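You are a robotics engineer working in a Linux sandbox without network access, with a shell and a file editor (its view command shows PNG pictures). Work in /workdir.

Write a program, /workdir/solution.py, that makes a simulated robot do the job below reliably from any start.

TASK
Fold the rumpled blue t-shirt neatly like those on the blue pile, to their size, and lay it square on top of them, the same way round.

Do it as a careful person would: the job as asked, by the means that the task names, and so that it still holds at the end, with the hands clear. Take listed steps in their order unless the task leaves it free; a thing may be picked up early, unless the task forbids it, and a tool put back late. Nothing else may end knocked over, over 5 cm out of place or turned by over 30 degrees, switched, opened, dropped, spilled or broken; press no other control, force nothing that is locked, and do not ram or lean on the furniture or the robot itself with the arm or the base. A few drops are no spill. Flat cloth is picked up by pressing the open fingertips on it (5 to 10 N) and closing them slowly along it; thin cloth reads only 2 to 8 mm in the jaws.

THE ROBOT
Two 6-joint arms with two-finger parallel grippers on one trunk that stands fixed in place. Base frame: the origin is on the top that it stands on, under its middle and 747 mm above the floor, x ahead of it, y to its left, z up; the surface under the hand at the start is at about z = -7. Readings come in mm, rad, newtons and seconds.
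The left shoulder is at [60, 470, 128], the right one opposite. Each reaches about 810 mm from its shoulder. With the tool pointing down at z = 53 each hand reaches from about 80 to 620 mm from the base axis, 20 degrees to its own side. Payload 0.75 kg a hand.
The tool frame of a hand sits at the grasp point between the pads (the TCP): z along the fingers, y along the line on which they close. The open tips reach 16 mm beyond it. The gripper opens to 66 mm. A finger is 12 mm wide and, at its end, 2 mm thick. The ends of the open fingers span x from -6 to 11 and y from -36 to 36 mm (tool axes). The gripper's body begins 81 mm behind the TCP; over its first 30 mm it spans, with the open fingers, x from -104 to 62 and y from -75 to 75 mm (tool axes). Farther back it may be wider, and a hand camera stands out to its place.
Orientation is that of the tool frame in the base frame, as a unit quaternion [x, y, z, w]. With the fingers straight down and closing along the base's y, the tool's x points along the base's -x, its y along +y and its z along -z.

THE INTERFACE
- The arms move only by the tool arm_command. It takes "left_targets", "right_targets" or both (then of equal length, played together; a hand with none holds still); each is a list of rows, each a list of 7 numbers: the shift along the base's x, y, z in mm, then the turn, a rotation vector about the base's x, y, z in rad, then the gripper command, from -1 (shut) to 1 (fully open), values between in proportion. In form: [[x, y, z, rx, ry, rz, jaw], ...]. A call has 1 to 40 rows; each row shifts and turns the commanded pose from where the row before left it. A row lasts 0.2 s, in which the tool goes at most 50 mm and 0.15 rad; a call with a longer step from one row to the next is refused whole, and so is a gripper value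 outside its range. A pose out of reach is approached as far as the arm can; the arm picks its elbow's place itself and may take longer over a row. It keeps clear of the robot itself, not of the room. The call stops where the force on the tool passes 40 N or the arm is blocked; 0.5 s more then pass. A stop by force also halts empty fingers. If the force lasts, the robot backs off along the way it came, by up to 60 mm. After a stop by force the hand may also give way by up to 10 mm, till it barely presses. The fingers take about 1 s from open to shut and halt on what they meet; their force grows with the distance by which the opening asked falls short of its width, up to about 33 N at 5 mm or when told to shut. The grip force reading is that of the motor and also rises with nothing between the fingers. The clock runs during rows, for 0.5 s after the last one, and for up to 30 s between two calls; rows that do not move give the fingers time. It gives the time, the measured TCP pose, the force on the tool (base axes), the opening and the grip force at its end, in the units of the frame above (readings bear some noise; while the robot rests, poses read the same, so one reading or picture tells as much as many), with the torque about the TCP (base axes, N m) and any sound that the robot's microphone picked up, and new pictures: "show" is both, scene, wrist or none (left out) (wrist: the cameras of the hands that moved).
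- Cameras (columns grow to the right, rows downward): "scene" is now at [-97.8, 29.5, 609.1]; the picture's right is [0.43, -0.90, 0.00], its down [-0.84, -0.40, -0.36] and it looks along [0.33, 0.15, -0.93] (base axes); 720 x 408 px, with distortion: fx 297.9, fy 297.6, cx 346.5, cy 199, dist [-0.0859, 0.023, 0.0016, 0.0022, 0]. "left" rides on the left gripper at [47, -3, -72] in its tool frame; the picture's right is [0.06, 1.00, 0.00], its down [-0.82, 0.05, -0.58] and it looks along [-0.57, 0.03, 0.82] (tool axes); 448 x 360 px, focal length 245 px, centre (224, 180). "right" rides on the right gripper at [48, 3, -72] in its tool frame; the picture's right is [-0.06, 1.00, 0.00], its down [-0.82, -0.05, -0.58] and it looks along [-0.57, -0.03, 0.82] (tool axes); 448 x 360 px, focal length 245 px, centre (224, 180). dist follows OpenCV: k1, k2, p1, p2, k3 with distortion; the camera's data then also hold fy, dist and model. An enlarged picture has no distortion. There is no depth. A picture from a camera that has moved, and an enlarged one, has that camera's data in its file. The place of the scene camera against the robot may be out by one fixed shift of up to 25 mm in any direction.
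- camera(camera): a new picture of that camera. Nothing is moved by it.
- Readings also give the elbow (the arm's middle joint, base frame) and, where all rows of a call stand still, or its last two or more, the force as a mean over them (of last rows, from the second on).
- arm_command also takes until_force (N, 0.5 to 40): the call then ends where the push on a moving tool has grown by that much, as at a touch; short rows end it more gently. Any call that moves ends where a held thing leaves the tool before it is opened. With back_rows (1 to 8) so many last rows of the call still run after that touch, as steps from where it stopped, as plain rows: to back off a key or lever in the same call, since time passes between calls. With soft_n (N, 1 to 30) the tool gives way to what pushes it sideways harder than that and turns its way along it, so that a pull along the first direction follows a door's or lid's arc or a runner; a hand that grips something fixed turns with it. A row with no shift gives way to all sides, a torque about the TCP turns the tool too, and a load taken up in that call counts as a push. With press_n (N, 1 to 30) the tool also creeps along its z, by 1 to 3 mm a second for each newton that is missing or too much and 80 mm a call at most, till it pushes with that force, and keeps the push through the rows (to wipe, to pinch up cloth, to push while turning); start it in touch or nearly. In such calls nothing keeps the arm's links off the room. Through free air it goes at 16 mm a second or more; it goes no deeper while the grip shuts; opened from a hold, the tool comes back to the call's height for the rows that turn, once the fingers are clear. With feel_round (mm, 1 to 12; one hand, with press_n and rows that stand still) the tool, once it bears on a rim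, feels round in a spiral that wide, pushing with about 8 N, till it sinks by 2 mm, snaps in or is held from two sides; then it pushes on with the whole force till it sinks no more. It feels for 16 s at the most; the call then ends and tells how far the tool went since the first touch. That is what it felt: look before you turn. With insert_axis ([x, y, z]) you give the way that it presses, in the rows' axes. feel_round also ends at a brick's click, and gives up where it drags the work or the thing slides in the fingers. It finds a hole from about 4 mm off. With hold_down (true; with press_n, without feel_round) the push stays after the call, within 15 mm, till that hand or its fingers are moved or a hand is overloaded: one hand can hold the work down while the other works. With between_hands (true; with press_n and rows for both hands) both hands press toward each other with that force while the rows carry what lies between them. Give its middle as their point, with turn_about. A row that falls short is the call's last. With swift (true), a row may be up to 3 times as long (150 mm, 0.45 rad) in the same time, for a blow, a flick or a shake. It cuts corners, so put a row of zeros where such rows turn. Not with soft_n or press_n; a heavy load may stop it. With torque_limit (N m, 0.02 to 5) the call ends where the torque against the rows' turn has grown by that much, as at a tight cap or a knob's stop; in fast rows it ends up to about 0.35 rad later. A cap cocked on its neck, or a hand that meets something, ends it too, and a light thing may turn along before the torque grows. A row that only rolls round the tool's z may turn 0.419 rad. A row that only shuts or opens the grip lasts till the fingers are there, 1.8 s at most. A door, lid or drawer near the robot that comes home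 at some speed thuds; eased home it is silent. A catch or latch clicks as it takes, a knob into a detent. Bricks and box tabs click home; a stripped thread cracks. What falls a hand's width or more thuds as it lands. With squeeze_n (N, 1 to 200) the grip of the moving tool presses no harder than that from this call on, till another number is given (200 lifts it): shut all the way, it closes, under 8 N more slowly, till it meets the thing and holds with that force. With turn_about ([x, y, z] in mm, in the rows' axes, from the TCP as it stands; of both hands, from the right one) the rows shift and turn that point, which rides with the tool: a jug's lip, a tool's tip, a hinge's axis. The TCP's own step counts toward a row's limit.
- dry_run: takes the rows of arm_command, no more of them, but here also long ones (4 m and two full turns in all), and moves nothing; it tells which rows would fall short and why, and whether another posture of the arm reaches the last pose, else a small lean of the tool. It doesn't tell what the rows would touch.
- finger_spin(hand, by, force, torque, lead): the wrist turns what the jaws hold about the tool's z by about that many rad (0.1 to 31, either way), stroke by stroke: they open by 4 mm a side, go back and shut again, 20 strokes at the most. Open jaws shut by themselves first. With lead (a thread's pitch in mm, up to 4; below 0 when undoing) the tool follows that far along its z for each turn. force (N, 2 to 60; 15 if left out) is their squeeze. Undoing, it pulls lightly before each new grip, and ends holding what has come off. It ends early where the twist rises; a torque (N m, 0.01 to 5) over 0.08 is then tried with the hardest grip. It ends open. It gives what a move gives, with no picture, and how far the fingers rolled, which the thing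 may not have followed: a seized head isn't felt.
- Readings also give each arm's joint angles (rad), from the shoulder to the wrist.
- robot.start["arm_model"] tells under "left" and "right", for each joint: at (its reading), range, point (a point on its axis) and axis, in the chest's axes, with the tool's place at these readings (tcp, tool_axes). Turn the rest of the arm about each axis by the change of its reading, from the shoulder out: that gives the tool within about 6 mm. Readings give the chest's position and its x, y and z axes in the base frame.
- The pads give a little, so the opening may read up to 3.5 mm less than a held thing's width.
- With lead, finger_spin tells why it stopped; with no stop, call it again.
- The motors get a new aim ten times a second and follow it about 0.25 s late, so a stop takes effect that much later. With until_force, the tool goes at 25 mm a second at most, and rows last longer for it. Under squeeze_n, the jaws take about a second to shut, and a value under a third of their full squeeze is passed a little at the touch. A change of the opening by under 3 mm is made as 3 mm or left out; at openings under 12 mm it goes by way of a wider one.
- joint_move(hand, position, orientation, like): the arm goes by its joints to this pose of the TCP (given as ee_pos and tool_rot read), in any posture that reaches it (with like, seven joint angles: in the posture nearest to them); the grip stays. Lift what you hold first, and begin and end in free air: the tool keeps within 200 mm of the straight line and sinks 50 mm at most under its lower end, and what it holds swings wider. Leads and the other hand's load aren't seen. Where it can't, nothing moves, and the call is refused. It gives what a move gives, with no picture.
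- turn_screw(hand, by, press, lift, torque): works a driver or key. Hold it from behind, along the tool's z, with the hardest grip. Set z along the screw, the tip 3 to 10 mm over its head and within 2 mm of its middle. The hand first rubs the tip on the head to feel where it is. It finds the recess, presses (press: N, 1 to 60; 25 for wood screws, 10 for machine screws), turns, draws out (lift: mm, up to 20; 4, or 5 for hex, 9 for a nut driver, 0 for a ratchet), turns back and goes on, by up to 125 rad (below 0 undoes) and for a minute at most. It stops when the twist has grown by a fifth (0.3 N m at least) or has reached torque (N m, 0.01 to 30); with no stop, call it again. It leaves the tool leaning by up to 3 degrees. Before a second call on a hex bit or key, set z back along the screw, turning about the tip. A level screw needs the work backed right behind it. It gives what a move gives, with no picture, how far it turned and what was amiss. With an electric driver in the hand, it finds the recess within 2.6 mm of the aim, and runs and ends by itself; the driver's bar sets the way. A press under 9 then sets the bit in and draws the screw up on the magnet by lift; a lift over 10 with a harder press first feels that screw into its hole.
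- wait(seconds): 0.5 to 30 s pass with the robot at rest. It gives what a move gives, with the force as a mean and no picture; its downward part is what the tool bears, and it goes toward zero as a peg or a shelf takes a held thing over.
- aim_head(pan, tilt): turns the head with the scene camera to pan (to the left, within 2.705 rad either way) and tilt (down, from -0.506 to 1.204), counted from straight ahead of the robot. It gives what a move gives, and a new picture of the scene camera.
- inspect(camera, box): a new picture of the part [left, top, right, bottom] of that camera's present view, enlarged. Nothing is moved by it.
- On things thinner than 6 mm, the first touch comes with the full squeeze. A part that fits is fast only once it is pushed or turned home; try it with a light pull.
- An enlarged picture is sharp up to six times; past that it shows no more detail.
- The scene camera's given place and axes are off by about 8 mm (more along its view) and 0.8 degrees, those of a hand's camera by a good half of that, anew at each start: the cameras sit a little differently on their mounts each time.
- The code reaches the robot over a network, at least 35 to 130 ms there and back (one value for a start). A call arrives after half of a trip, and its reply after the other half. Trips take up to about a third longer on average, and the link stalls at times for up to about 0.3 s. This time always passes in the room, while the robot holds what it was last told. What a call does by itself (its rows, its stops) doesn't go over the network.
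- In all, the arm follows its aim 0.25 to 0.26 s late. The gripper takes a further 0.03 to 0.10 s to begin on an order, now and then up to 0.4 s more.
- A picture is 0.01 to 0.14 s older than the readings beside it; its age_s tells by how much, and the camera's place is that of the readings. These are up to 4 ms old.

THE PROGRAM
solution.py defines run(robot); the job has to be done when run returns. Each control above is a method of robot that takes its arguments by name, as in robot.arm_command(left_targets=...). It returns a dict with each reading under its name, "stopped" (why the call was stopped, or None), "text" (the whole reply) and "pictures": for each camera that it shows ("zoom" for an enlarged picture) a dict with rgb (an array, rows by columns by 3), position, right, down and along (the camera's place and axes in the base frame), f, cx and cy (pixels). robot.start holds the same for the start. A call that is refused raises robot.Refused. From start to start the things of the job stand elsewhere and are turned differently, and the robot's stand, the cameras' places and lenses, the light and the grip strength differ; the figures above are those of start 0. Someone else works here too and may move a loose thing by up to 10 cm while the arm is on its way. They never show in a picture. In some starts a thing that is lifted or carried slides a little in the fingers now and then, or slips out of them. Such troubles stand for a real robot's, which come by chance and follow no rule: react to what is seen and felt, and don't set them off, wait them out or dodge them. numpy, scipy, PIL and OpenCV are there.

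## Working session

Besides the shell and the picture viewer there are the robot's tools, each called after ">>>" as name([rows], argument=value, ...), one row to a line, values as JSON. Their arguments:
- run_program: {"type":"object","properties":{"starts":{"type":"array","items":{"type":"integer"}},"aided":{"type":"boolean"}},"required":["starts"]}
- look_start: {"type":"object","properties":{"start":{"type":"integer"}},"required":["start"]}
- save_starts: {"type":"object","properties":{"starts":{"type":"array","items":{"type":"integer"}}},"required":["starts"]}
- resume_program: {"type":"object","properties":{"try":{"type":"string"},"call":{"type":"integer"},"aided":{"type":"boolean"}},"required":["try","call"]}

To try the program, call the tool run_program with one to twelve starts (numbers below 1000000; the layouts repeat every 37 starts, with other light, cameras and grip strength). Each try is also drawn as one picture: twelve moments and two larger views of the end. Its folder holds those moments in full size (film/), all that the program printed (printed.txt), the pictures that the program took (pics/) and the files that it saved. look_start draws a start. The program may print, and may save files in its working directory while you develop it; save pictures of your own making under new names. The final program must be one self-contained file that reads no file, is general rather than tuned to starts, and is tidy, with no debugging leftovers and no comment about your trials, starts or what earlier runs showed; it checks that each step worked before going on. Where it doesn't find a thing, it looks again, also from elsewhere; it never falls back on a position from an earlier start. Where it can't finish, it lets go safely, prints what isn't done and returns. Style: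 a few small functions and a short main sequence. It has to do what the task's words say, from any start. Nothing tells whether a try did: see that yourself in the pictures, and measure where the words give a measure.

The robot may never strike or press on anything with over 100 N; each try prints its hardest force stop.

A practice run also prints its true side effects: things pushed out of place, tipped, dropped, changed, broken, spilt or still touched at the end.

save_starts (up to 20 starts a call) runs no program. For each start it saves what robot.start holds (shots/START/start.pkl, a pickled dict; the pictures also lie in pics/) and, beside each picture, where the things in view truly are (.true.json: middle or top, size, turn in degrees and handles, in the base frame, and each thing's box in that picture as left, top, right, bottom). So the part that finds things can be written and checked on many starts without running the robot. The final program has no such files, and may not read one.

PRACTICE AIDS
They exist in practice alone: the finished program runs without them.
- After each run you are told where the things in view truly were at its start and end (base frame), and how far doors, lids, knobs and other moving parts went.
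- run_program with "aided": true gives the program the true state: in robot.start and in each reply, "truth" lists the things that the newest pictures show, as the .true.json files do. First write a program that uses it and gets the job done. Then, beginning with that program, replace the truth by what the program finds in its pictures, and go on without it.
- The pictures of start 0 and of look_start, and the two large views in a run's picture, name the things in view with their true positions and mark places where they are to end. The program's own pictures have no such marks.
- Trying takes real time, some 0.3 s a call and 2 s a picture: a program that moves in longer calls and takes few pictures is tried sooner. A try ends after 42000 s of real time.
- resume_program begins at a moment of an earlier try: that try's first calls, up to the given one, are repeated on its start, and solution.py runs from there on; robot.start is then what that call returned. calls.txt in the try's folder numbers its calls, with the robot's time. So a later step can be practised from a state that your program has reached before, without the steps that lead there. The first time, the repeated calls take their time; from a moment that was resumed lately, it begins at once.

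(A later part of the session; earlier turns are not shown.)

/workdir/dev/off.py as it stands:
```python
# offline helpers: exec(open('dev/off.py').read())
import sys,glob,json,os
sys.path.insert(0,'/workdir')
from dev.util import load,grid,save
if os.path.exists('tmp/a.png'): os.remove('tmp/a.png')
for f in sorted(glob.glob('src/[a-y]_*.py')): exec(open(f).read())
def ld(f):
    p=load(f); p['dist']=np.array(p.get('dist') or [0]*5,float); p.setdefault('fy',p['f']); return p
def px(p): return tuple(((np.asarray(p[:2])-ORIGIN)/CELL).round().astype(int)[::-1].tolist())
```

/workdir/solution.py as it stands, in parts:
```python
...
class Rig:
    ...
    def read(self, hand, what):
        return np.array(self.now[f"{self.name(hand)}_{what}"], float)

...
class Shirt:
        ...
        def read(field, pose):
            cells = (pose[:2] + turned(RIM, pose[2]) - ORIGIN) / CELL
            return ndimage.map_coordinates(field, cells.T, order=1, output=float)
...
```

View /workdir/tmp/a.png

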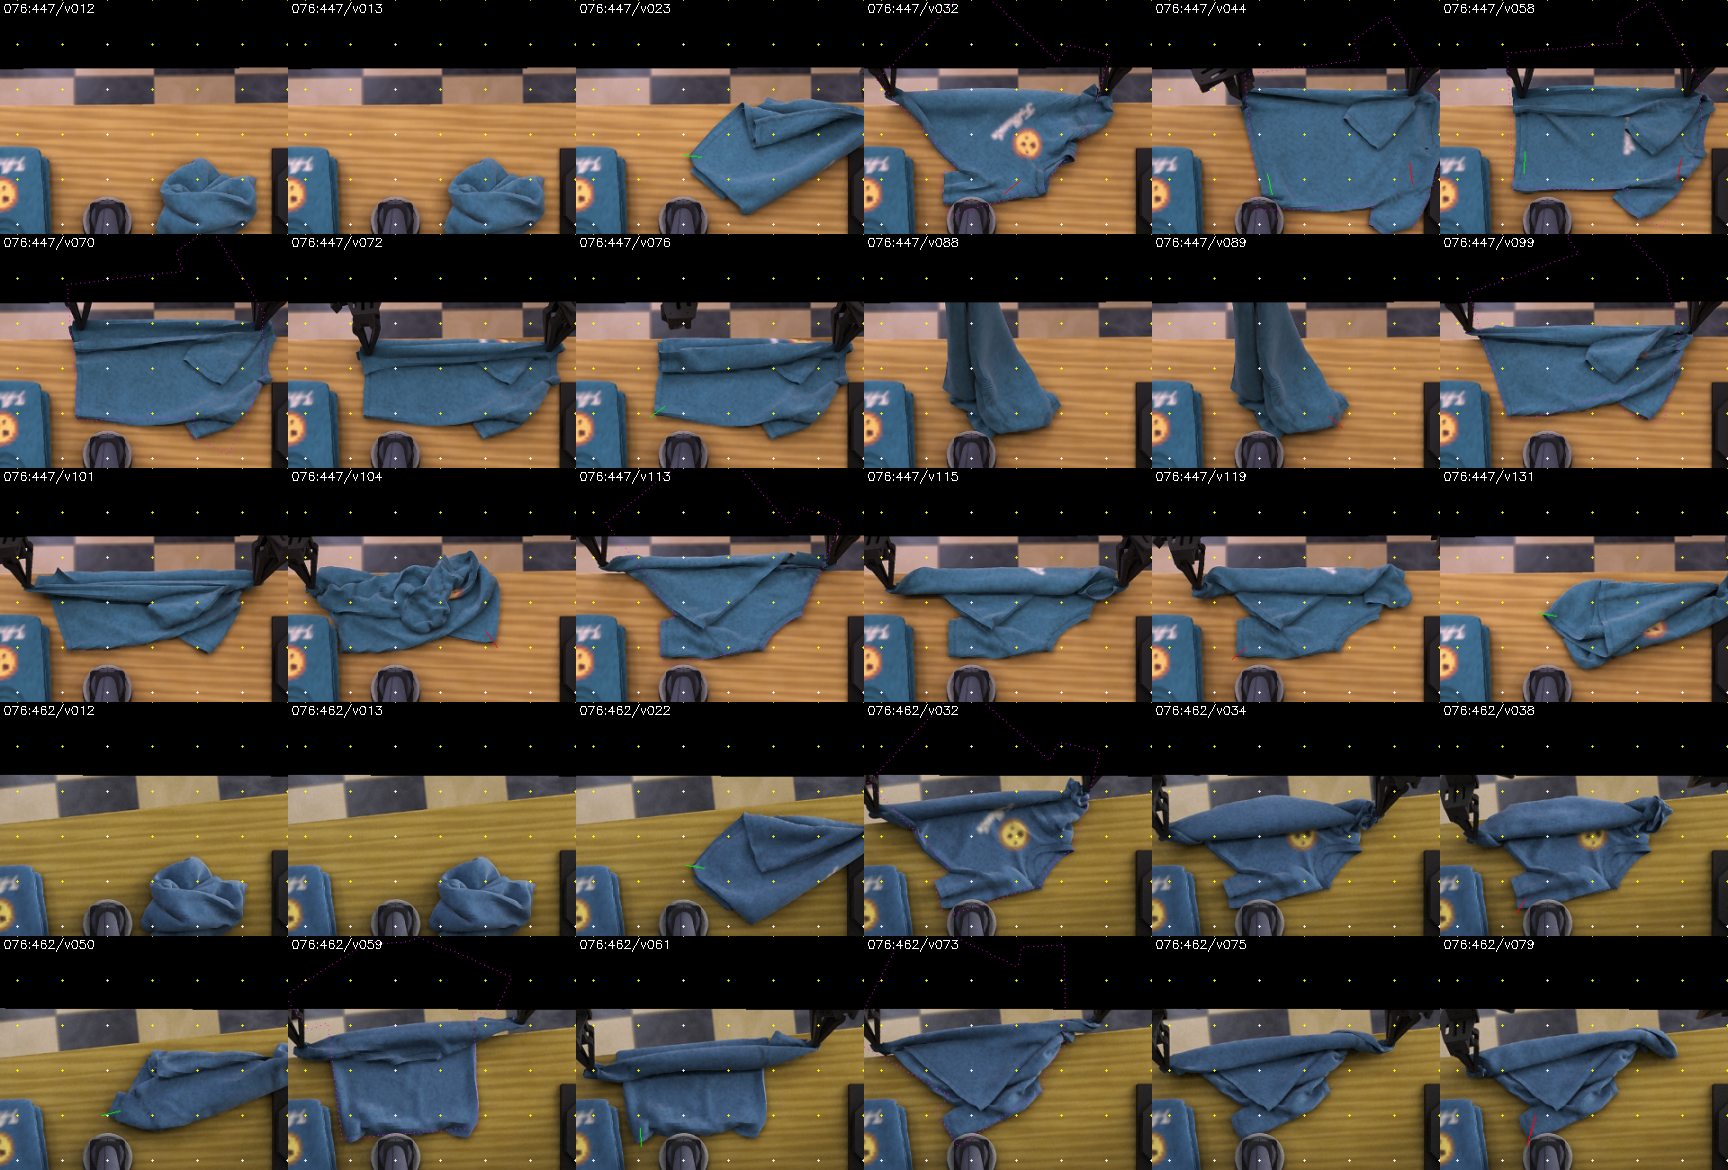

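```bash
cd /workdir; cat src/*.py > solution.py; cp solution.py dev/final_v27.py
python3 -m pyflakes solution.py 2>&1 | head; python3 - <<'E'
import ast,re
s=open('/workdir/solution.py').read()
t=ast.parse(s)
names=[n.name for n in ast.walk(t) if isinstance(n,(ast.FunctionDef,ast.ClassDef))]
for n in set(names):
    if len(re.findall(r'\b'+n+r'\b',s))<2: print('unused',n)
for n in set(re.findall(r'\b[A-Z][A-Z_]+\b',s)):
    if len(re.findall(r'\b'+n+r'\b',s))<2: print('once',n)
print(max(map(len,s.splitlines())), len(s.splitlines()))
print(re.findall(r'.*(?:truth|open\(|imwrite|np\.save|pickle|start \d).*',s))
E
timeout 500 python3 dev/fake.py 176 200 186 420 -q 2>&1 | tail -20; head -c 600 solution.py; tail -25 solution.py
```

```text
python3.13: No module named pyflakes
unused run
once ZXY
once INTER_AREA
once CHAIN_APPROX_NONE
once INTER_LINEAR
once RETR_EXTERNAL
126 1194
[]
fold_side
fold_half
stack
lay
trail
clear
ok
[240. 480. 252.] 0.0
"""Fold the rumpled t-shirt like those on the pile and lay it on top of them.

Lengths are in mm and angles in degrees. All planning is done in a work frame: the base frame,
mirrored where needed so that the pile is on the left.
"""
from contextlib import suppress

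import cv2
import numpy as np
from scipy import ndimage
from scipy.optimize import least_squares
from scipy.spatial import cKDTree
from scipy.spatial.transform import Rotation

ATTEMPTS, PATIENCE = 12, 1500  # after so many attempts or seconds the shirt is not picked up anew

# The robot.
L, R = HANDS = ("left", "right")
OUT, OTHER         raise Setback(f"the folded shirt {fault}")


# ---------------------------------------------------------------- the job

def run(robot):
    rig = Rig(robot)
    for _ in range(ATTEMPTS):
        try:
            if rig.pile is None:
                survey(rig)
            open_out(rig)
            strip = fold_side(rig)
            stack(rig, fold_half(rig, strip))
            return print("The shirt lies folded on the pile.")
        except (Setback, robot.Refused) as trouble:
            print(f"Setback: {trouble}.")
        if rig.now["time"] > PATIENCE:
            break
    try:
        rig.clear()
    except (Setback, robot.Refused) as trouble:
        rig.grip(HANDS, 26)
        print(f"The hands have let go, but could not be moved clear: {trouble}.")
    print("Not done: the shirt does not lie neatly folded on the pile.")
```

>>> run_program(starts=[434,435,436,437,438,439,440,441,442,443,444,445])

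```text
start 434: the program ran to its end; ended at 1320 s after 679 calls; force stops 0; side effects: none; picture: runs/077_start434/film.png
truly, at the start (base frame, mm): rumpled blue t-shirt middle [101.0, 208.0, 17.0], its own corners (two of the hem, then the upper outer ends) [[120.0, 209.0, -8.0], [66.0, 248.0, -8.0], [32.0, 273.0, -4.0], [191.0, 166.0, -8.0]], the middle of its top edge [55.0, 314.0, -8.0], 24% lying open; folded blue t-shirt middle [124.0, -239.0, 43.0], turned -91.0 degrees; folded blue t-shirt middle [137.0, -240.0, 22.0], turned -90.0 degrees; folded blue t-shirt middle [128.0, -236.0, 1.0], turned -92.0 degrees
truly, at the end (base frame, mm): rumpled blue t-shirt middle [106.0, -224.0, 68.0], its own corners (two of the hem, then the upper outer ends) [[210.0, -148.0, 54.0], [136.0, -234.0, 55.0], [135.0, -227.0, 71.0], [154.0, -266.0, 61.0]], the middle of its top edge [213.0, -254.0, 55.0], 27% lying open; folded blue t-shirt middle [124.0, -240.0, 43.0], turned -90.0 degrees; folded blue t-shirt middle [137.0, -240.0, 22.0], turned -90.0 degrees; folded blue t-shirt middle [128.0, -237.0, 1.0], turned -92.0 degrees
Setback: a fold did not come out neat (172 x 442 mm, 90% filled).
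Setback: a fold did not come out neat (175 x 240 mm, 92% filled).
The shirt lies folded on the pile.

start 435: the program ran to its end; ended at 325 s after 171 calls; force stops 0; side effects: none; picture: runs/077_start435/film.png
truly, at the start (base frame, mm): rumpled blue t-shirt middle [199.0, -179.0, 16.0], its own corners (two of the hem, then the upper outer ends) [[182.0, -172.0, -9.0], [213.0, -231.0, -9.0], [232.0, -268.0, -5.0], [138.0, -102.0, -9.0]], the middle of its top edge [193.0, -294.0, -9.0], 24% lying open; folded blue t-shirt middle [199.0, 168.0, 42.0], turned 93.0 degrees
truly, at the end (base frame, mm): rumpled blue t-shirt middle [206.0, 165.0, 66.0], its own corners (two of the hem, then the upper outer ends) [[144.0, 147.0, 54.0], [140.0, 171.0, 71.0], [173.0, 122.0, 71.0], [179.0, 181.0, 57.0]], the middle of its top edge [125.0, 162.0, 59.0], 25% lying open; folded blue t-shirt middle [198.0, 173.0, 42.0], turned 93.0 degrees; folded blue t-shirt middle [186.0, 171.0, 21.0], turned 94.0 degrees; folded blue t-shirt middle [195.0, 168.0, 0.0], turned 92.0 degrees
The shirt lies folded on the pile.

start 436: the program ran to its end; ended at 351 s after 182 calls; force stops 0; side effects: none; picture: runs/077_start436/film.png
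truly, at the start (base frame, mm): rumpled blue t-shirt middle [206.0, -161.0, 18.0], its own corners (two of the hem, then the upper outer ends) [[188.0, -157.0, -6.0], [229.0, -209.0, -6.0], [255.0, -242.0, -2.0], [132.0, -96.0, -6.0]], the middle of its top edge [221.0, -275.0, -6.0], 24% lying open; folded blue t-shirt middle [241.0, 240.0, 45.0], turned 90.0 degrees; folded blue t-shirt middle [228.0, 241.0, 24.0], turned 91.0 degrees; folded blue t-shirt middle [237.0, 238.0, 3.0], turned 89.0 degrees
truly, at the end (base frame, mm): rumpled blue t-shirt middle [246.0, 233.0, 67.0], its own corners (two of the hem, then the upper outer ends) [[173.0, 189.0, 72.0], [142.0, 237.0, 70.0], [230.0, 180.0, 77.0], [213.0, 289.0, 64.0]], the middle of its top edge [144.0, 219.0, 68.0], 25% lying open; folded blue t-shirt middle [239.0, 234.0, 45.0], turned 88.0 degrees; folded blue t-shirt middle [230.0, 239.0, 24.0], turned 90.0 degrees; folded blue t-shirt middle [237.0, 238.0, 3.0], turned 89.0 degrees
The shirt lies folded on the pile.

start 437: the program ran to its end; ended at 297 s after 158 calls; force stops 0; side effects: none; picture: runs/077_start437/film.png
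truly, at the start (base frame, mm): rumpled blue t-shirt middle [260.0, -223.0, 18.0], its own corners (two of the hem, then the upper outer ends) [[246.0, -210.0, -7.0], [257.0, -276.0, -7.0], [265.0, -318.0, -3.0], [224.0, -131.0, -7.0]], the middle of its top edge [219.0, -331.0, -7.0], 24% lying open; folded blue t-shirt middle [237.0, 188.0, 44.0], turned 89.0 degrees; folded blue t-shirt middle [224.0, 189.0, 23.0], turned 90.0 degrees; folded blue t-shirt middle [233.0, 186.0, 2.0], turned 88.0 degrees
truly, at the end (base frame, mm): rumpled blue t-shirt middle [238.0, 180.0, 68.0], its own corners (two of the hem, then the upper outer ends) [[163.0, 164.0, 63.0], [156.0, 195.0, 58.0], [210.0, 127.0, 72.0], [205.0, 214.0, 66.0]], the middle of its top edge [126.0, 175.0, 55.0], 25% lying open; folded blue t-shirt middle [237.0, 188.0, 44.0], turned 89.0 degrees; folded blue t-shirt middle [224.0, 189.0, 23.0], turned 90.0 degrees; folded blue t-shirt middle [233.0, 186.0, 2.0], turned 88.0 degrees
The shirt lies folded on the pile.

start 438: the program ran to its end; ended at 1451 s after 784 calls; force stops 2, the hardest at 43 N; side effects: none; picture: runs/077_start438/film.png
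truly, at the start (base frame, mm): rumpled blue t-shirt middle [147.0, -218.0, 22.0], its own corners (two of the hem, then the upper outer ends) [[130.0, -209.0, -3.0], [159.0, -270.0, -2.0], [177.0, -308.0, 2.0], [88.0, -138.0, -3.0]], the middle of its top edge [137.0, -332.0, -2.0], 24% lying open; folded blue t-shirt middle [229.0, 207.0, 48.0], turned 84.0 degrees; folded blue t-shirt middle [217.0, 210.0, 27.0], turned 85.0 degrees; folded blue t-shirt middle [225.0, 205.0, 6.0], turned 82.0 degrees
truly, at the end (base frame, mm): rumpled blue t-shirt middle [229.0, 212.0, 72.0], its own corners (two of the hem, then the upper outer ends) [[137.0, 224.0, 72.0], [151.0, 253.0, 66.0], [209.0, 147.0, 82.0], [218.0, 276.0, 76.0]], the middle of its top edge [121.0, 214.0, 64.0], 25% lying open; folded blue t-shirt middle [225.0, 199.0, 48.0], turned 82.0 degrees; folded blue t-shirt middle [214.0, 204.0, 27.0], turned 85.0 degrees; folded blue t-shirt middle [222.0, 202.0, 6.0], turned 84.0 degrees
Setback: the fingers did not catch the cloth.
Setback: the shirt slipped out of the fingers.
Setback: the fingers did not catch the cloth.
Setback: the fingers did not catch the cloth.
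Setback: the fingers did not catch the cloth.
The shirt lies folded on the pile.

start 439: the program ran to its end; ended at 328 s after 175 calls; force stops 0; side effects: none; picture: runs/077_start439/film.png
truly, at the start (base frame, mm): rumpled blue t-shirt middle [201.0, -236.0, 22.0], its own corners (two of the hem, then the upper outer ends) [[182.0, -235.0, -3.0], [231.0, -280.0, -3.0], [262.0, -309.0, 1.0], [116.0, -185.0, -3.0]], the middle of its top edge [234.0, -346.0, -3.0], 24% lying open; folded blue t-shirt middle [122.0, 195.0, 48.0], turned 95.0 degrees; folded blue t-shirt middle [109.0, 194.0, 27.0], turned 96.0 degrees; folded blue t-shirt middle [118.0, 192.0, 6.0], turned 93.0 degrees
truly, at the end (base frame, mm): rumpled blue t-shirt middle [122.0, 197.0, 72.0], its own corners (two of the hem, then the upper outer ends) [[26.0, 186.0, 64.0], [44.0, 213.0, 66.0], [96.0, 134.0, 79.0], [79.0, 239.0, 70.0]], the middle of its top edge [12.0, 181.0, 60.0], 27% lying open; folded blue t-shirt middle [121.0, 195.0, 48.0], turned 95.0 degrees; folded blue t-shirt middle [108.0, 195.0, 27.0], turned 96.0 degrees; folded blue t-shirt middle [118.0, 192.0, 6.0], turned 93.0 degrees
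The shirt lies folded on the pile.

start 440: the program ran to its end; ended at 841 s after 461 calls; force stops 0; side effects: none; picture: runs/077_start440/film.png
truly, at the start (base frame, mm): rumpled blue t-shirt middle [186.0, -168.0, 23.0], its own corners (two of the hem, then the upper outer ends) [[171.0, -158.0, -2.0], [191.0, -221.0, -2.0], [205.0, -261.0, 2.0], [138.0, -82.0, -2.0]], the middle of its top edge [162.0, -280.0, -1.0], 24% lying open; folded blue t-shirt middle [116.0, 232.0, 49.0], turned 94.0 degrees
truly, at the end (base frame, mm): rumpled blue t-shirt middle [135.0, 214.0, 73.0], its own corners (two of the hem, then the upper outer ends) [[63.0, 185.0, 70.0], [52.0, 227.0, 74.0], [113.0, 175.0, 77.0], [117.0, 265.0, 75.0]], the middle of its top edge [34.0, 211.0, 61.0], 27% lying open; folded blue t-shirt middle [115.0, 226.0, 49.0], turned 92.0 degrees; folded blue t-shirt middle [105.0, 229.0, 28.0], turned 94.0 degrees; folded blue t-shirt middle [112.0, 229.0, 7.0], turned 93.0 degrees
Setback: the shirt slipped out of the fingers.
The shirt lies folded on the pile.

start 441: the program ran to its end; ended at 308 s after 158 calls; force stops 0; side effects: none; picture: runs/077_start441/film.png
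truly, at the start (base frame, mm): rumpled blue t-shirt middle [179.0, -214.0, 16.0], its own corners (two of the hem, then the upper outer ends) [[164.0, -203.0, -8.0], [181.0, -267.0, -8.0], [193.0, -308.0, -4.0], [134.0, -126.0, -8.0]], the middle of its top edge [150.0, -325.0, -8.0], 24% lying open; folded blue t-shirt middle [233.0, 211.0, 43.0], turned 85.0 degrees; folded blue t-shirt middle [220.0, 213.0, 21.0], turned 86.0 degrees; folded blue t-shirt middle [229.0, 209.0, 1.0], turned 83.0 degrees
truly, at the end (base frame, mm): rumpled blue t-shirt middle [238.0, 196.0, 66.0], its own corners (two of the hem, then the upper outer ends) [[146.0, 162.0, 61.0], [169.0, 200.0, 61.0], [198.0, 152.0, 71.0], [214.0, 236.0, 65.0]], the middle of its top edge [137.0, 193.0, 63.0], 26% lying open; folded blue t-shirt middle [232.0, 208.0, 43.0], turned 83.0 degrees; folded blue t-shirt middle [221.0, 211.0, 21.0], turned 85.0 degrees; folded blue t-shirt middle [229.0, 209.0, 1.0], turned 83.0 degrees
The shirt lies folded on the pile.

start 442: the program ran to its end; ended at 1036 s after 559 calls; force stops 0; side effects: none; picture: runs/077_start442/film.png
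truly, at the start (base frame, mm): rumpled blue t-shirt middle [107.0, -203.0, 19.0], its own corners (two of the hem, then the upper outer ends) [[89.0, -198.0, -5.0], [126.0, -253.0, -5.0], [150.0, -288.0, -1.0], [36.0, -134.0, -6.0]], the middle of its top edge [114.0, -318.0, -5.0], 24% lying open; folded blue t-shirt middle [107.0, 232.0, 45.0], turned 96.0 degrees; folded blue t-shirt middle [94.0, 232.0, 24.0], turned 97.0 degrees
truly, at the end (base frame, mm): rumpled blue t-shirt middle [128.0, 218.0, 70.0], its own corners (two of the hem, then the upper outer ends) [[55.0, 164.0, 60.0], [62.0, 228.0, 61.0], [124.0, 167.0, 81.0], [112.0, 219.0, 70.0]], the middle of its top edge [33.0, 184.0, 69.0], 25% lying open; folded blue t-shirt middle [102.0, 221.0, 45.0], turned 99.0 degrees; folded blue t-shirt middle [86.0, 212.0, 24.0], turned 104.0 degrees; folded blue t-shirt middle [93.0, 210.0, 3.0], turned 101.0 degrees
Setback: the folded shirt sticks out.
Setback: a fold did not come out neat (174 x 208 mm, 91% filled).
The shirt lies folded on the pile.

start 443: the program ran to its end; ended at 286 s after 153 calls; force stops 0; side effects: none; picture: runs/077_start443/film.png
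truly, at the start (base frame, mm): rumpled blue t-shirt middle [262.0, -180.0, 25.0], its own corners (two of the hem, then the upper outer ends) [[248.0, -167.0, 1.0], [257.0, -233.0, 1.0], [263.0, -275.0, 5.0], [230.0, -87.0, 0.0]], the middle of its top edge [218.0, -286.0, 1.0], 24% lying open; folded blue t-shirt middle [210.0, 226.0, 51.0], turned 89.0 degrees; folded blue t-shirt middle [197.0, 227.0, 30.0], turned 90.0 degrees; folded blue t-shirt middle [205.0, 223.0, 9.0], turned 87.0 degrees
truly, at the end (base frame, mm): rumpled blue t-shirt middle [221.0, 214.0, 77.0], its own corners (two of the hem, then the upper outer ends) [[158.0, 183.0, 67.0], [141.0, 240.0, 63.0], [199.0, 159.0, 80.0], [199.0, 237.0, 69.0]], the middle of its top edge [111.0, 218.0, 63.0], 26% lying open; folded blue t-shirt middle [209.0, 226.0, 51.0], turned 89.0 degrees; folded blue t-shirt middle [197.0, 227.0, 30.0], turned 90.0 degrees; folded blue t-shirt middle [205.0, 223.0, 9.0], turned 87.0 degrees
The shirt lies folded on the pile.

start 444: the program ran to its end; ended at 320 s after 165 calls; force stops 0; side effects: none; picture: runs/077_start444/film.png
truly, at the start (base frame, mm): rumpled blue t-shirt middle [189.0, 171.0, 19.0], its own corners (two of the hem, then the upper outer ends) [[205.0, 160.0, -5.0], [186.0, 224.0, -5.0], [173.0, 264.0, -1.0], [236.0, 83.0, -5.0]], the middle of its top edge [217.0, 282.0, -5.0], 24% lying open; folded blue t-shirt middle [135.0, -229.0, 46.0], turned -93.0 degrees; folded blue t-shirt middle [148.0, -231.0, 25.0], turned -92.0 degrees; folded blue t-shirt middle [139.0, -227.0, 4.0], turned -94.0 degrees
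truly, at the end (base frame, mm): rumpled blue t-shirt middle [139.0, -233.0, 70.0], its own corners (two of the hem, then the upper outer ends) [[247.0, -236.0, 56.0], [231.0, -246.0, 71.0], [143.0, -190.0, 66.0], [160.0, -284.0, 74.0]], the middle of its top edge [242.0, -242.0, 72.0], 24% lying open; folded blue t-shirt middle [135.0, -229.0, 46.0], turned -93.0 degrees; folded blue t-shirt middle [148.0, -231.0, 25.0], turned -92.0 degrees; folded blue t-shirt middle [139.0, -227.0, 4.0], turned -94.0 degrees
The shirt lies folded on the pile.

start 445: the program ran to its end; ended at 333 s after 180 calls; force stops 0; side effects: none; picture: runs/077_start445/film.png
truly, at the start (base frame, mm): rumpled blue t-shirt middle [290.0, -128.0, 23.0], its own corners (two of the hem, then the upper outer ends) [[274.0, -117.0, -1.0], [291.0, -181.0, -1.0], [302.0, -222.0, 3.0], [246.0, -39.0, -1.0]], the middle of its top edge [258.0, -239.0, -1.0], 24% lying open; folded blue t-shirt middle [255.0, 279.0, 50.0], turned 90.0 degrees; folded blue t-shirt middle [242.0, 280.0, 29.0], turned 92.0 degrees; folded blue t-shirt middle [251.0, 277.0, 8.0], turned 89.0 degrees
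truly, at the end (base frame, mm): rumpled blue t-shirt middle [262.0, 274.0, 74.0], its own corners (two of the hem, then the upper outer ends) [[172.0, 251.0, 65.0], [204.0, 268.0, 71.0], [235.0, 216.0, 79.0], [230.0, 320.0, 69.0]], the middle of its top edge [163.0, 270.0, 62.0], 25% lying open; folded blue t-shirt middle [253.0, 276.0, 50.0], turned 92.0 degrees; folded blue t-shirt middle [240.0, 276.0, 29.0], turned 93.0 degrees; folded blue t-shirt middle [248.0, 274.0, 8.0], turned 90.0 degrees
The shirt lies folded on the pile.
```

```bash
cd /workdir; tail -2 dev/truths.txt; cat dev/fin.py
echo "{434:(124,-240,43,-90),435:(198,173,42,93),436:(239,234,45,88),437:(237,188,44,89),438:(225,199,48,82),439:(121,195,48,95),440:(115,226,49,92),441:(232,208,43,83),442:(102,221,45,99),443:(209,226,51,89),444:(135,-229,46,-93),445:(253,276,50,92)}" >> dev/truths.txt; python3 dev/fin.py 400 4 '077_*'
```

```text
{412: (203, 245, 50, 93), 413: (185, 244, 42, 92), 414: (121, -224, 50, -96), 415: (176, 163, 43, 96), 416: (160, -225, 48, -93), 417: (197, 261, 43, 90), 418: (204, 159, 47, 92), 419: (151, 191, 50, 85), 420: (171, 247, 46, 93), 421: (256, 242, 49, 84), 422: (137, -232, 50, -86), 423: (175, 239, 43, 91), 424: (206, 201, 50, 96), 425: (196, -196, 46, -86), 426: (49, 184, 42, 93), 427: (167, 249, 47, 91), 428: (237, 298, 49, 93), 429: (201, 172, 45, 90), 430: (113, 225, 51, 96), 431: (124, -235, 52, -88), 432: (207, 201, 49, 95), 433: (187, 191, 46, 91)}# usage: fin.py px cols run... -> unaided finals rectified around the pile (camera calibrated from the run's own picture)
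exec(open('dev/off.py').read())
n=int(sys.argv[1]); o=[]
T=eval(open('dev/truths.txt').read())
for d in sorted(sum([glob.glob('runs/'+x) for x in sys.argv[3:]],[])):
    k=int(d.split('start')[1]); x,y,z,yaw=T[k]
    sc=sorted(glob.glob(d+'/pics/*scene.png')); sc=[f for f in sc if not os.path.basename(f).startswith('000')] or sc
    e=mounting_error(ld(sc[0])); cam=remounted(ld(sorted(glob.glob(d+'/pics/*zoom.png'))[-1]),e)
    t=np.linspace(-150,150,n); g=at_height([x,y]+turned(np.stack(np.meshgrid(t,t,indexing='ij'),-1),yaw+90),z+10+18)
    im=np.ascontiguousarray((255*(np.nan_to_num(sample(cam,g))/255)**.75).astype(np.uint8)); q=lambda v:int((v+150)/300*n)
    for m,c in((-25,(255,255,0)),(0,(255,0,0)),(25,(255,255,0))):
        for a in(-1,1):
            for b in np.linspace(-1,1,13):
                cv2.circle(im,(q(b*(87.5+m)),q(a*(107.5+m))),1,c,-1); cv2.circle(im,(q(a*(87.5+m)),q(b*(107.5+m))),1,c,-1)
    cv2.putText(im,str(k),(3,12),0,.45,(255,255,255),1); o.append(im)
save('tmp/a.png',grid(o,int(sys.argv[2])))
Traceback (most recent call last):
  File "/workdir/dev/fin.py", line 4, in <module>
    T=eval(open('dev/truths.txt').read())
  File "<string>", line 1
    {412: (203, 245, 50, 93), 413: (185, 244, 42, 92), 414: (121, -224, 50, -96), 415: (176, 163, 43, 96), 416: (160, -225, 48, -93), 417: (197, 261, 43, 90), 418: (204, 159, 47, 92), 419: (151, 191, 50, 85), 420: (171, 247, 46, 93), 421: (256, 242, 49, 84), 422: (137, -232, 50, -86), 423: (175, 239, 43, 91), 424: (206, 201, 50, 96), 425: (196, -196, 46, -86), 426: (49, 184, 42, 93), 427: (167, 249, 47, 91), 428: (237, 298, 49, 93), 429: (201, 172, 45, 90), 430: (113, 225, 51, 96), 431: (124, -235, 52, -88), 432: (207, 201, 49, 95), 433: (187, 191, 46, 91)}{434:(124,-240,43,-90),435:(198,173,42,93),436:(239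,234,45,88),437:(237,188,44,89),438:(225,199,48,82),439:(121,195,48,95),440:(115,226,49,92),441:(232,208,43,83),442:(102,221,45,99),443:(209,226,51,89),444:(135,-229,46,-93),445:(253,276,50,92)}
                                                                                                                                                                                                                                                                                                                                                                                                                                                                                                                                                                                   ^
SyntaxError: invalid syntax
```

View /workdir/tmp/a.png

```text
The path /workdir/tmp/a.png does not exist. Please provide a valid path.
```

```bash
cd /workdir; sed -i 's/}{/, /' dev/truths.txt; python3 dev/fin.py 400 4 '077_*'
```

```text
(no output)
```

View /workdir/tmp/a.png

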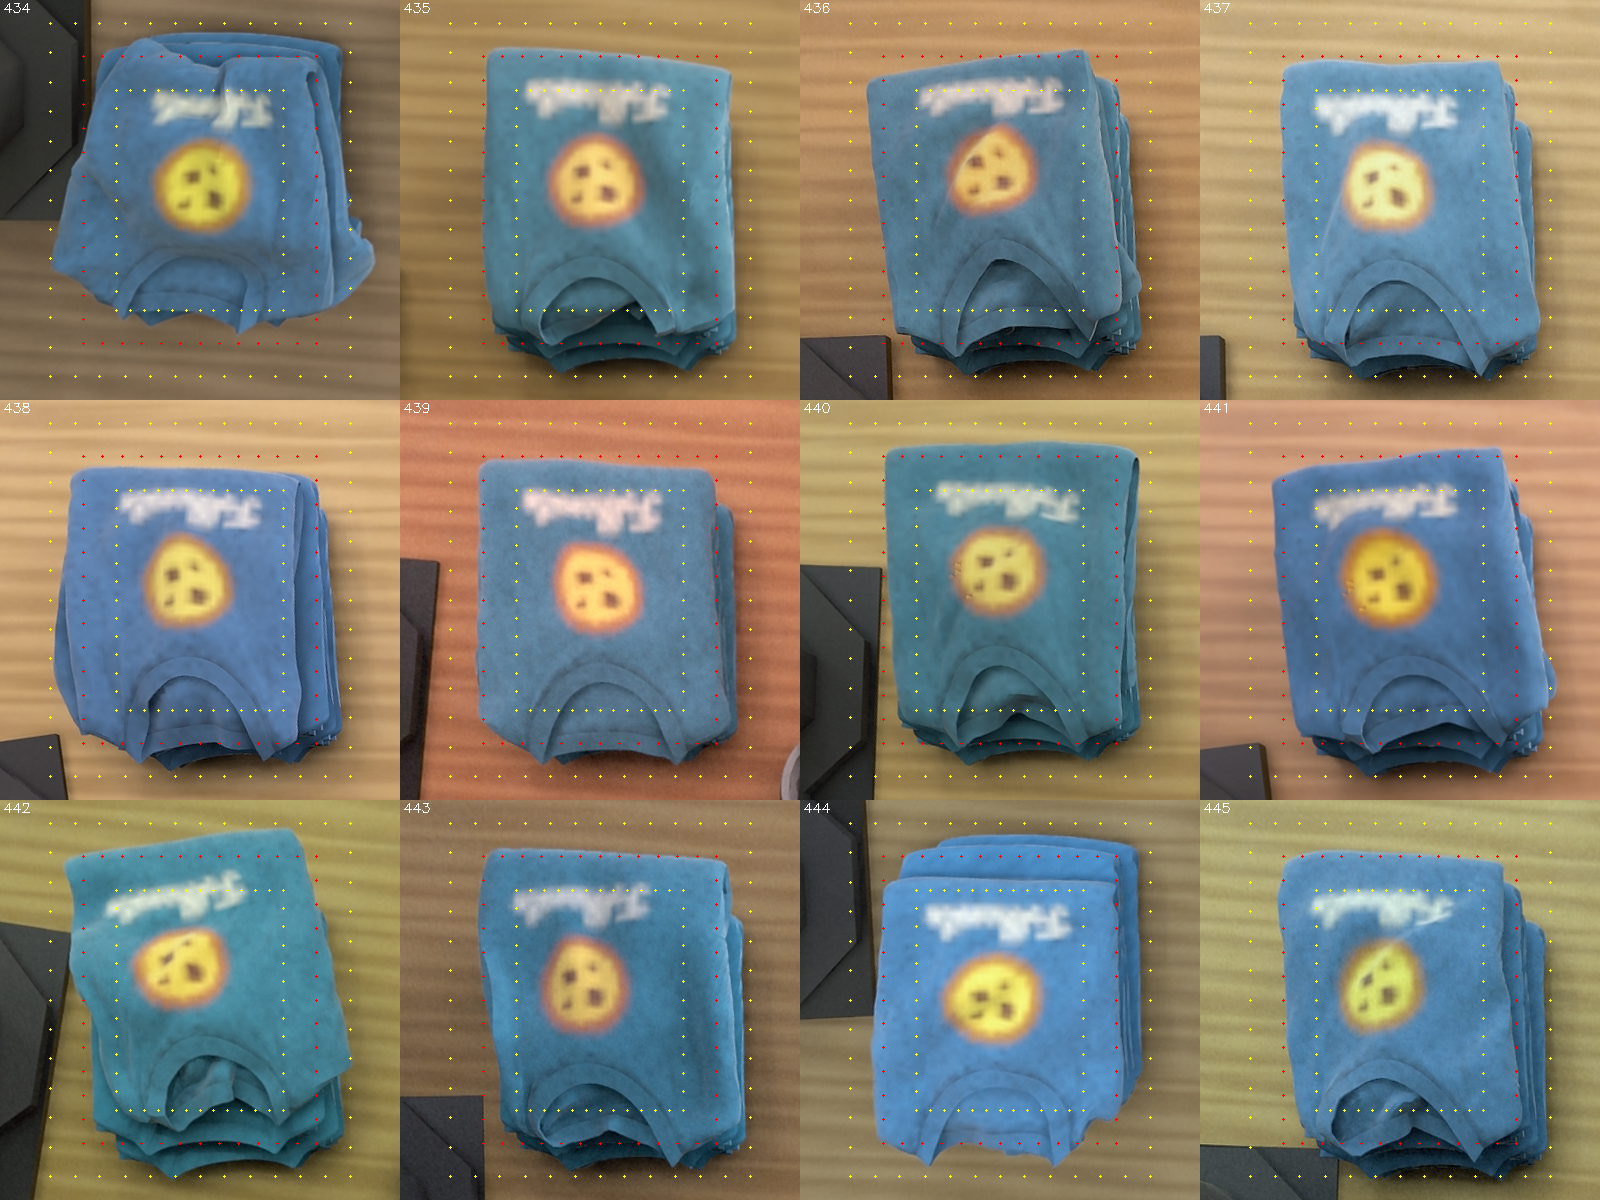

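```bash
cd /workdir; cat dev/off.py; ls dev | tail -30; tail -5 runs/077_start434/calls.txt | cut -c1-250; grep -n inspect runs/077_start442/calls.txt | tail -22 | cut -c1-200; ls runs/077_start442/pics | tail -40; grep -l top_shirt dev/*.py
```

```text
# offline helpers: exec(open('dev/off.py').read())
import sys,glob,json,os
sys.path.insert(0,'/workdir')
from dev.util import load,grid,save
if os.path.exists('tmp/a.png'): os.remove('tmp/a.png')
for f in sorted(glob.glob('src/[a-y]_*.py')): exec(open(f).read())
def ld(f):
    p=load(f); p['dist']=np.array(p.get('dist') or [0]*5,float); p.setdefault('fy',p['f']); return p
def px(p): return tuple(((np.asarray(p[:2])-ORIGIN)/CELL).round().astype(int)[::-1].tolist())
turns.py
tv.py
uf.py
util.py
v10
v11
v12
v13
v14
v15
v16
v17
v18
v19
v20
v21
v22
v23
v23b
v24
v25
v26
v27
v5
v6
w.py
wrap.py
wv.py
zoom.py
zs.py
675 1312.4 s arm_command
676 1314.5 s arm_command
677 1319.8 s arm_command
678 1319.8 s inspect
679 1320.3 s inspect
398:398 741.1 s inspect
407:407 761.7 s inspect
408:408 762.0 s inspect
421:421 785.6 s inspect
432:432 813.9 s inspect
444:444 843.5 s inspect
455:455 870.0 s inspect
459:459 875.7 s inspect
468:468 890.6 s inspect
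473:473 897.8 s inspect
482:482 914.5 s inspect
489:489 926.6 s inspect
490:490 926.7 s inspect
504:504 960.7 s inspect
506:506 961.9 s inspect
508:508 963.0 s inspect
525:525 987.9 s inspect
536:536 1002.4 s inspect
546:546 1016.1 s inspect
556:556 1029.8 s inspect
558:558 1036.0 s inspect
559:559 1036.4 s inspect
457_zoom.json
457_zoom.png
471_zoom.json
471_zoom.png
483_zoom.json
483_zoom.png
495_zoom.json
495_zoom.png
507_zoom.json
507_zoom.png
511_zoom.json
511_zoom.png
520_zoom.json
520_zoom.png
526_zoom.json
526_zoom.png
535_zoom.json
535_zoom.png
542_zoom.json
542_zoom.png
543_zoom.json
543_zoom.png
558_zoom.json
558_zoom.png
560_zoom.json
560_zoom.png
562_zoom.json
562_zoom.png
579_zoom.json
579_zoom.png
591_zoom.json
591_zoom.png
601_zoom.json
601_zoom.png
611_zoom.json
611_zoom.png
613_zoom.json
613_zoom.png
614_zoom.json
614_zoom.png
dev/fake.py
dev/fake2.py
dev/final_v25.py
dev/final_v26.py
dev/final_v27.py
dev/q3.py
dev/sil0.py
dev/wrap.py
```

```bash
cd /workdir; cat dev/q3.py; cat dev/fake.py | head -80; cat runs/077_start442/pics/543_zoom.json; python3 dev/zs.py 2>&1 | tail -2; head -3 dev/zs.py
```

```text
import sys; sys.path.insert(0,'/workdir'); __name__='x'
exec(open('dev/fe.py').read()); n=0
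for d in pickle.load(open('tmp/q.pkl','rb')):
    if not d['final']: continue
    rig=FR(d['st']); rig.now={'time':300}; f=rig.f; rig.f=d['pf']; P=Pile(rig,d['top']); rig.f=f; e,F=P.top_shirt(rig); n+=1
    if F or d['run'][:3]=='073': print(d['run'][4:],'n',d['n'],e.round().astype(int).ravel(),[x.split()[-1] for x in F],end=' | ')
print(n)
# kinematic smoke test of the motion code: python3 dev/fake.py [pilex piley collar E]
exec(open('dev/off.py').read())
import pickle
a=[float(v) for v in sys.argv[1:5] if v!='-q'] or [176,163,186,420]
POSES=[]
class Fake:
    Refused=KeyError
    def __init__(s):
        s.start={'time':0,'stopped':None}
        for h in HANDS: s.start.update({h+'_ee_pos':np.array([300,480*OUT[h],240.]),h+'_tool_rot':[0,1,0,0],h+'_finger_gap':40,h+'_force':[0,0,20]})
        s.n=dict(s.start)
    def arm_command(s,**k):
        out=[]
        for h in HANDS:
            rows=k.get(h+'_targets') or []
            for r in rows:
                assert length(r[:3])<=50 and length(r[3:6])<=.15,r
                s.n[h+'_ee_pos']=s.n[h+'_ee_pos']+r[:3]; s.n[h+'_tool_rot']=(Rotation.from_rotvec(r[3:6])*Rotation.from_quat(s.n[h+'_tool_rot'])).as_quat(); s.n[h+'_finger_gap']=max(33*(r[6]+1),5)
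            n=len(rows) or 0
        return dict(s.n)
rig=Rig(Fake()); rig.edge=(a[3],0.0)
P=Pile.__new__(Pile); P.__dict__=dict(top=58,middle=np.array(a[:2]),width=189,length=229,collar=wrap(a[2]),side=a[1]-100,shadow=GRID[...,0]>1e9); rig.pile=P
Pile.offset=lambda *k:np.array([-12.,-8,2])
Pile.view=lambda *k:None
TS=[[[0,3],[2,14]],[[0,3],[2,14]],[[0,18],[2,4]],[[0,3],[-19,4]],[[0,3],[2,4]],[[0,3],[2,4]]]
Pile.top_shirt=lambda *k:(np.array(TS.pop(0)),[])
Pile=lambda *k:P
_poses=Rig.poses
def poses(s,stage):
    r=_poses(s,stage); POSES.append(r); t=[]
    for h,(p,q) in r.items():
        z=q.apply([0,0,1]); o=s.options(h,*stage[h]); i=np.argmin((o[0]*q.inv()).magnitude())
        e=(q*DOWN.inv()).as_euler('ZXY',degrees=True)
        t.append(f"{h[0]} {p.round().astype(int).tolist()} h{e[0]:.0f} r{e[1]:.0f} p{-e[2]:.0f} c{o[1][i]:.0f}")
    if '-q' not in sys.argv: print('  ',' | '.join(t))
    return r
Rig.poses=poses
def poly(pts):
    m=np.zeros(CELLS,np.uint8); cv2.fillPoly(m,[np.int32([px(p) for p in pts])],1); return m>0
M=[]
Folded.sighted=lambda s,rig,g:np.array(g)
wr=peek=lambda *a:0
def shirt_view(rig,*k): return None,(M.pop(0) if len(M)>1 else M[0])
X=min(a[3]-18,372); Y=min(a[1]-95-55,70)+20
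def rect(x0,x1,y0,y1): return poly([[x0,y0],[x1,y0],[x1,y1],[x0,y1]])
M[:]=[poly([[X-95+min(u,95),Y-v] for u,v in RIM]),rect(X-170,X,Y-418,Y)]
print('fold_side'); S=fold_side(rig)
F=min(P.side-30,70); BITE=30
M[:]=[rect(X-177,X-7,F-220,F)]
print('fold_half'); p=fold_half(rig,S)
print('stack'); stack(rig,p)
print('lay'); rig.opening={L:0,R:0}
for sp,hg in ((370,CORNERED),): lay_out(rig,sp,hg)
take_tip=lambda *a:0; print('trail'); trail(rig,L)
rig.opening[L]=0; print('clear'); rig.clear(); print('ok')
rig.edge=(266,0); draw_back(rig); print(rig.tip(L).round(),rig.limit(0,1))
{"position": [-85.9, -0.0, 612.7], "right": [-0.0004, -1.0, 0.0], "down": [-0.9126, 0.0004, -0.4088], "along": [0.4088, -0.0002, -0.9126], "f": 530.5, "cx": 587.3, "cy": 151.1, "age_s": 0.039}          ~~~~~~~~^^^
IndexError: list index out of range
# usage: zs.py height cols run:n,n,n ... -> zoom pictures nearest to these calls
import glob,cv2,numpy as np,sys
sys.path.insert(0,'/workdir')
```

View /workdir/runs/077_start442/film.png

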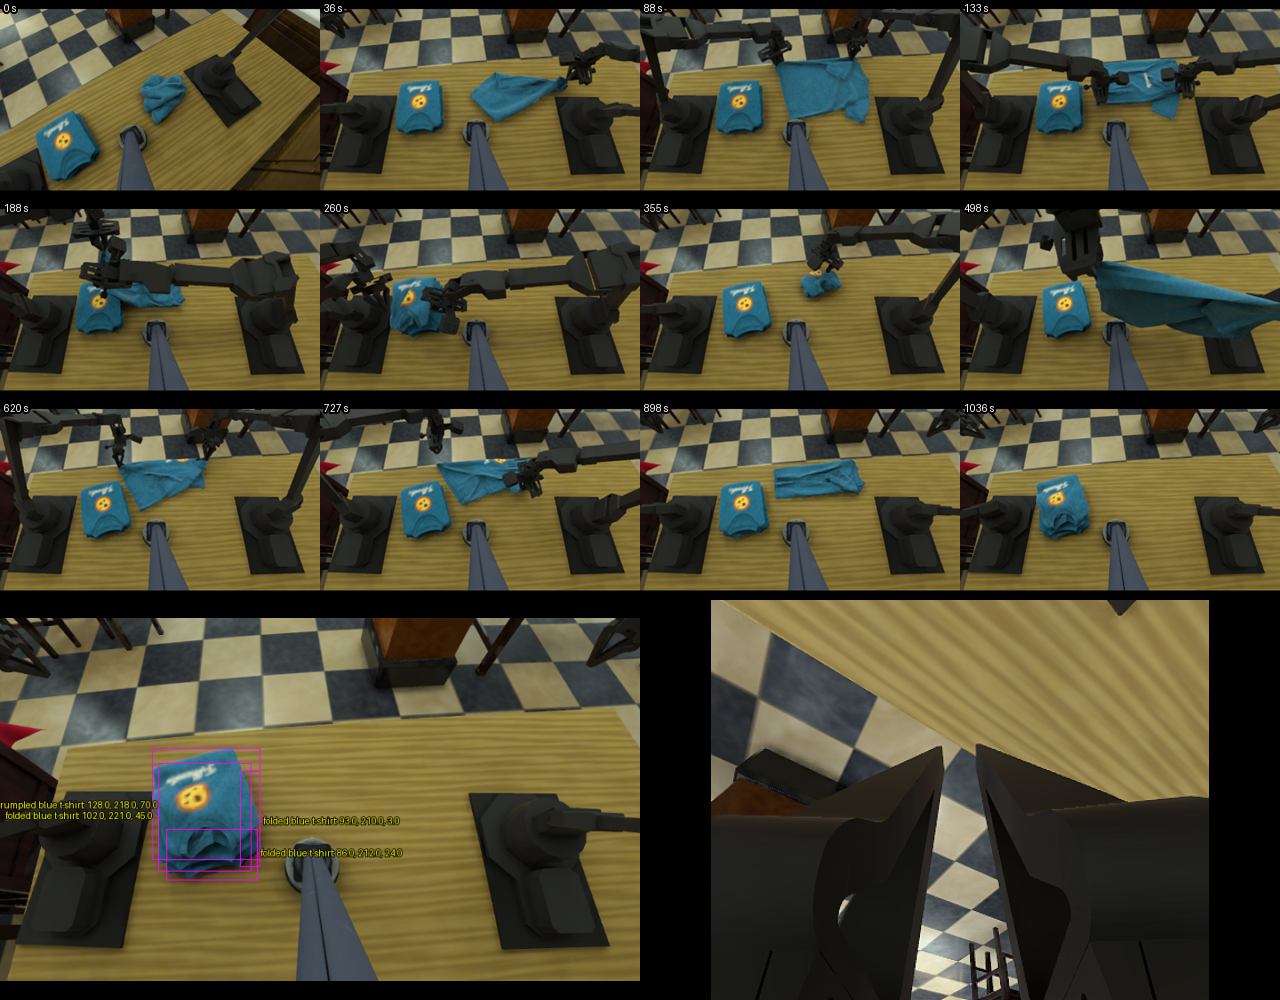

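```bash
cd /workdir; cat dev/fe.py; cat dev/q0.py; cat dev/q1.py | head -40
```

```text
# usage: fe.py run... -> lettering/emblem offsets of the final view against truth
exec(open('dev/off.py').read())
import pickle,re
class FR(Rig):
    def __init__(s,st): s.__dict__.update(st)
    def look(s,p): 
        cam=remounted(ld(s.f),s.error); cam.update({k:cam[k]*s.mirror for k in("position","right","down","along")}); return cam
def finals(pats):
  for d in sorted(sum([glob.glob('runs/'+x) for x in pats],[])):
    s=open(d+'/log.txt').read(); m=re.search(r'stack.park.move #(\d+)',s)
    if not m: continue
    k=int(m[1]); k0=int(re.findall(r'fold_half.park.move #(\d+)',s[:m.start()])[-1])
    c=[int(l.split()[0].strip(':.')) for l in open(d+'/calls.txt') if 'inspect' in l]; fs=sorted(glob.glob(d+'/pics/*_zoom.png'))
    if len(c)!=len(fs): print(d,len(c),len(fs)); continue
    F=dict(zip(c,fs)); st=pickle.load(open(d+'/state.pkl','rb')); rig=FR(st); rig.f=F[k0+2]; rig.pile=Pile(rig,st['pile']['top']); v0=rig.pile.view(rig,0); rig.f=F[k+1]
    yield d,rig,v0,re.search(r'TRUEP (.*)',s[m.start():])
if __name__=='__main__':
  for d,rig,v0,t in finals(sys.argv[1:]):
    P=rig.pile; e0=P.local(GRID[printed_blob(v0,rig.blue)[1]].mean(0)); v=P.view(rig,24); sp=printed_blob(v,rig.blue)[1]; o=P.offset(rig,v)
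    print(d[5:],'M' if rig.mirror[1]<0 else ' ',P.middle.round(),round(P.collar),'e0',e0.round(),'let',o is not None and o.round(),'emb',sp.any() and (P.local(GRID[sp].mean(0))-e0).round(),round(sp.sum()/len(P.emblem),2),t and t[1][:t[1].find('mid/')].replace(' ',''))
# cache the rig, pile and picture of every look at the stacked shirt
import sys; sys.path.insert(0,'/workdir'); __name__='x'
exec(open('dev/fe.py').read())
out=[]; T=eval(open('dev/truths.txt').read())
def add(d,rig,final,**k):
    P=rig.pile; t=np.arange(-150,150,2.); g=P.middle+turned(np.stack(np.meshgrid(t,t,indexing='ij'),-1),P.collar); f=rig.f
    v=sample(rig.look(0),at_height(g,P.top+26)); rig.f=P.f; v0=sample(rig.look(0),at_height(g,P.top)); rig.f=f
    out.append(dict(run=d[5:8]+':'+d[14:],final=final,v=v,v0=v0,st={a:b for a,b in rig.__dict__.items() if a!='pile'},pf=P.f,top=P.top,**k))
for d in sorted(sum([glob.glob('runs/'+x) for x in sys.argv[1:]],[])):
    cl=[l for l in open(d+'/calls.txt') if 'inspect' in l]; c=[int(l.split()[0].strip(':.')) for l in cl]; fs=sorted(glob.glob(d+'/pics/*_zoom.png'))
    if len(c)!=len(fs): continue
    F=dict(zip(c,fs))
    if not os.path.exists(d+'/log.txt'):
        x,y,z,yaw=T[int(d[14:])]; cam=ld(sorted(glob.glob(d+'/pics/*scene.png'))[1]); e=mounting_error(cam); v=sample(remounted(cam,e),at_height(GRID,-4))
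        rig=FR(dict(error=e,mirror=np.array([1,np.sign(y),1]),table=z-54,edge=(450,0),blue=0.55*np.median(blueness(v)[blueness(v)>0.33])))
        i=max(j for j in range(1,len(c)-2) if c[j]==c[j-1]+1); rig.f=fs[i]; rig.pile=Pile(rig,z+9); rig.pile.f=fs[i]
        for f in fs[i+4:-2]+fs[-1:]: rig.f=f; add(d,rig,f==fs[-1],n=0,h=0)
        continue
    s=open(d+'/log.txt').read(); st=pickle.load(open(d+'/state.pkl','rb')); rig=FR(st)
    for m in re.finditer(r'(fold_half.park.move) #(\d+)|(\S+) #(\d+)[^\n]*\n(?:OFFSET[^\n]*\nTRUEP[^\n]*\n)?OFFSET[^\n]*\nTRUEP c \[(-?\d+),[^\n]*neck \[(-?\d+),[^\n]*mid/top \S+ (\S+)[^\n]*\nTOP',s):
        if m[1]:
            if int(m[2])+2 not in F: continue
            rig.f=F[int(m[2])+2]; rig.pile=Pile(rig,st['pile']['top']); rig.pile.f=rig.f
        else: rig.f=F[int(m[4])+1]; add(d,rig,'park' in m[3],n=int(m[6])-int(m[5]),h=float(m[7]))
pickle.dump(out,open('tmp/q.pkl','wb')); print(len(out))
exec(open('dev/off.py').read())
import pickle
D=[d for d in pickle.load(open('tmp/q.pkl','rb')) if d['final'] and d['run'][4:] not in('353','368')]
t=np.arange(-150,150,2.); U,V=np.meshgrid(t,t,indexing='ij')
for d in D:
    v=d['v']; cl=blueness(v)>d['st']['blue']; sp=emblem(v,np.hypot(U,V)<95); s0=emblem(d['v0'],np.hypot(U,V)<95)
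    c=np.array([U[sp].mean(),V[sp].mean()]); ev=lambda m:np.sqrt(np.linalg.eigvalsh(np.cov(U[m],V[m])))
    d['minor']=ev(sp)[0]/ev(s0)[0]; d['ar']=sp.sum()/s0.sum()
    b=np.log(np.nan_to_num(v[...,2])+5); m=ndimage.binary_erosion(cl,iterations=3)&(np.abs(U-c[0]-30)<65)&(np.abs(V-c[1])<65)
    d['dark']=(b[m]<np.median(b[m])-0.55).sum()*4; d['sd']=ndimage.gaussian_filter(b,1)[m].std()
D.sort(key=lambda d:d[sys.argv[1]]*(1 if sys.argv[1]=='minor' else -1)); o=[]
for d in D[:int(sys.argv[2])]:
    im=np.ascontiguousarray((255*(np.nan_to_num(d['v'])/255)**.75).astype(np.uint8))
    cv2.putText(im,'%s n%d h%d'%(d['run'][4:],d['n'],d['h']),(2,10),0,.38,(255,255,255),1); cv2.putText(im,'%.2f %.2f %d %.2f'%(d['minor'],d['ar'],d['dark'],d['sd']),(2,146),0,.38,(255,255,255),1); o.append(im)
save('tmp/a.png',grid(o,10))
for k in 'minor','ar','dark','sd': print(k,np.percentile([d[k] for d in D],[10,25,50,75,90]).round(2))
print([(d['run'][4:],d['n'],int(d['dark'])) for d in D if 0<d['n']<100 or d['run'][4:] in('413','420')])
```

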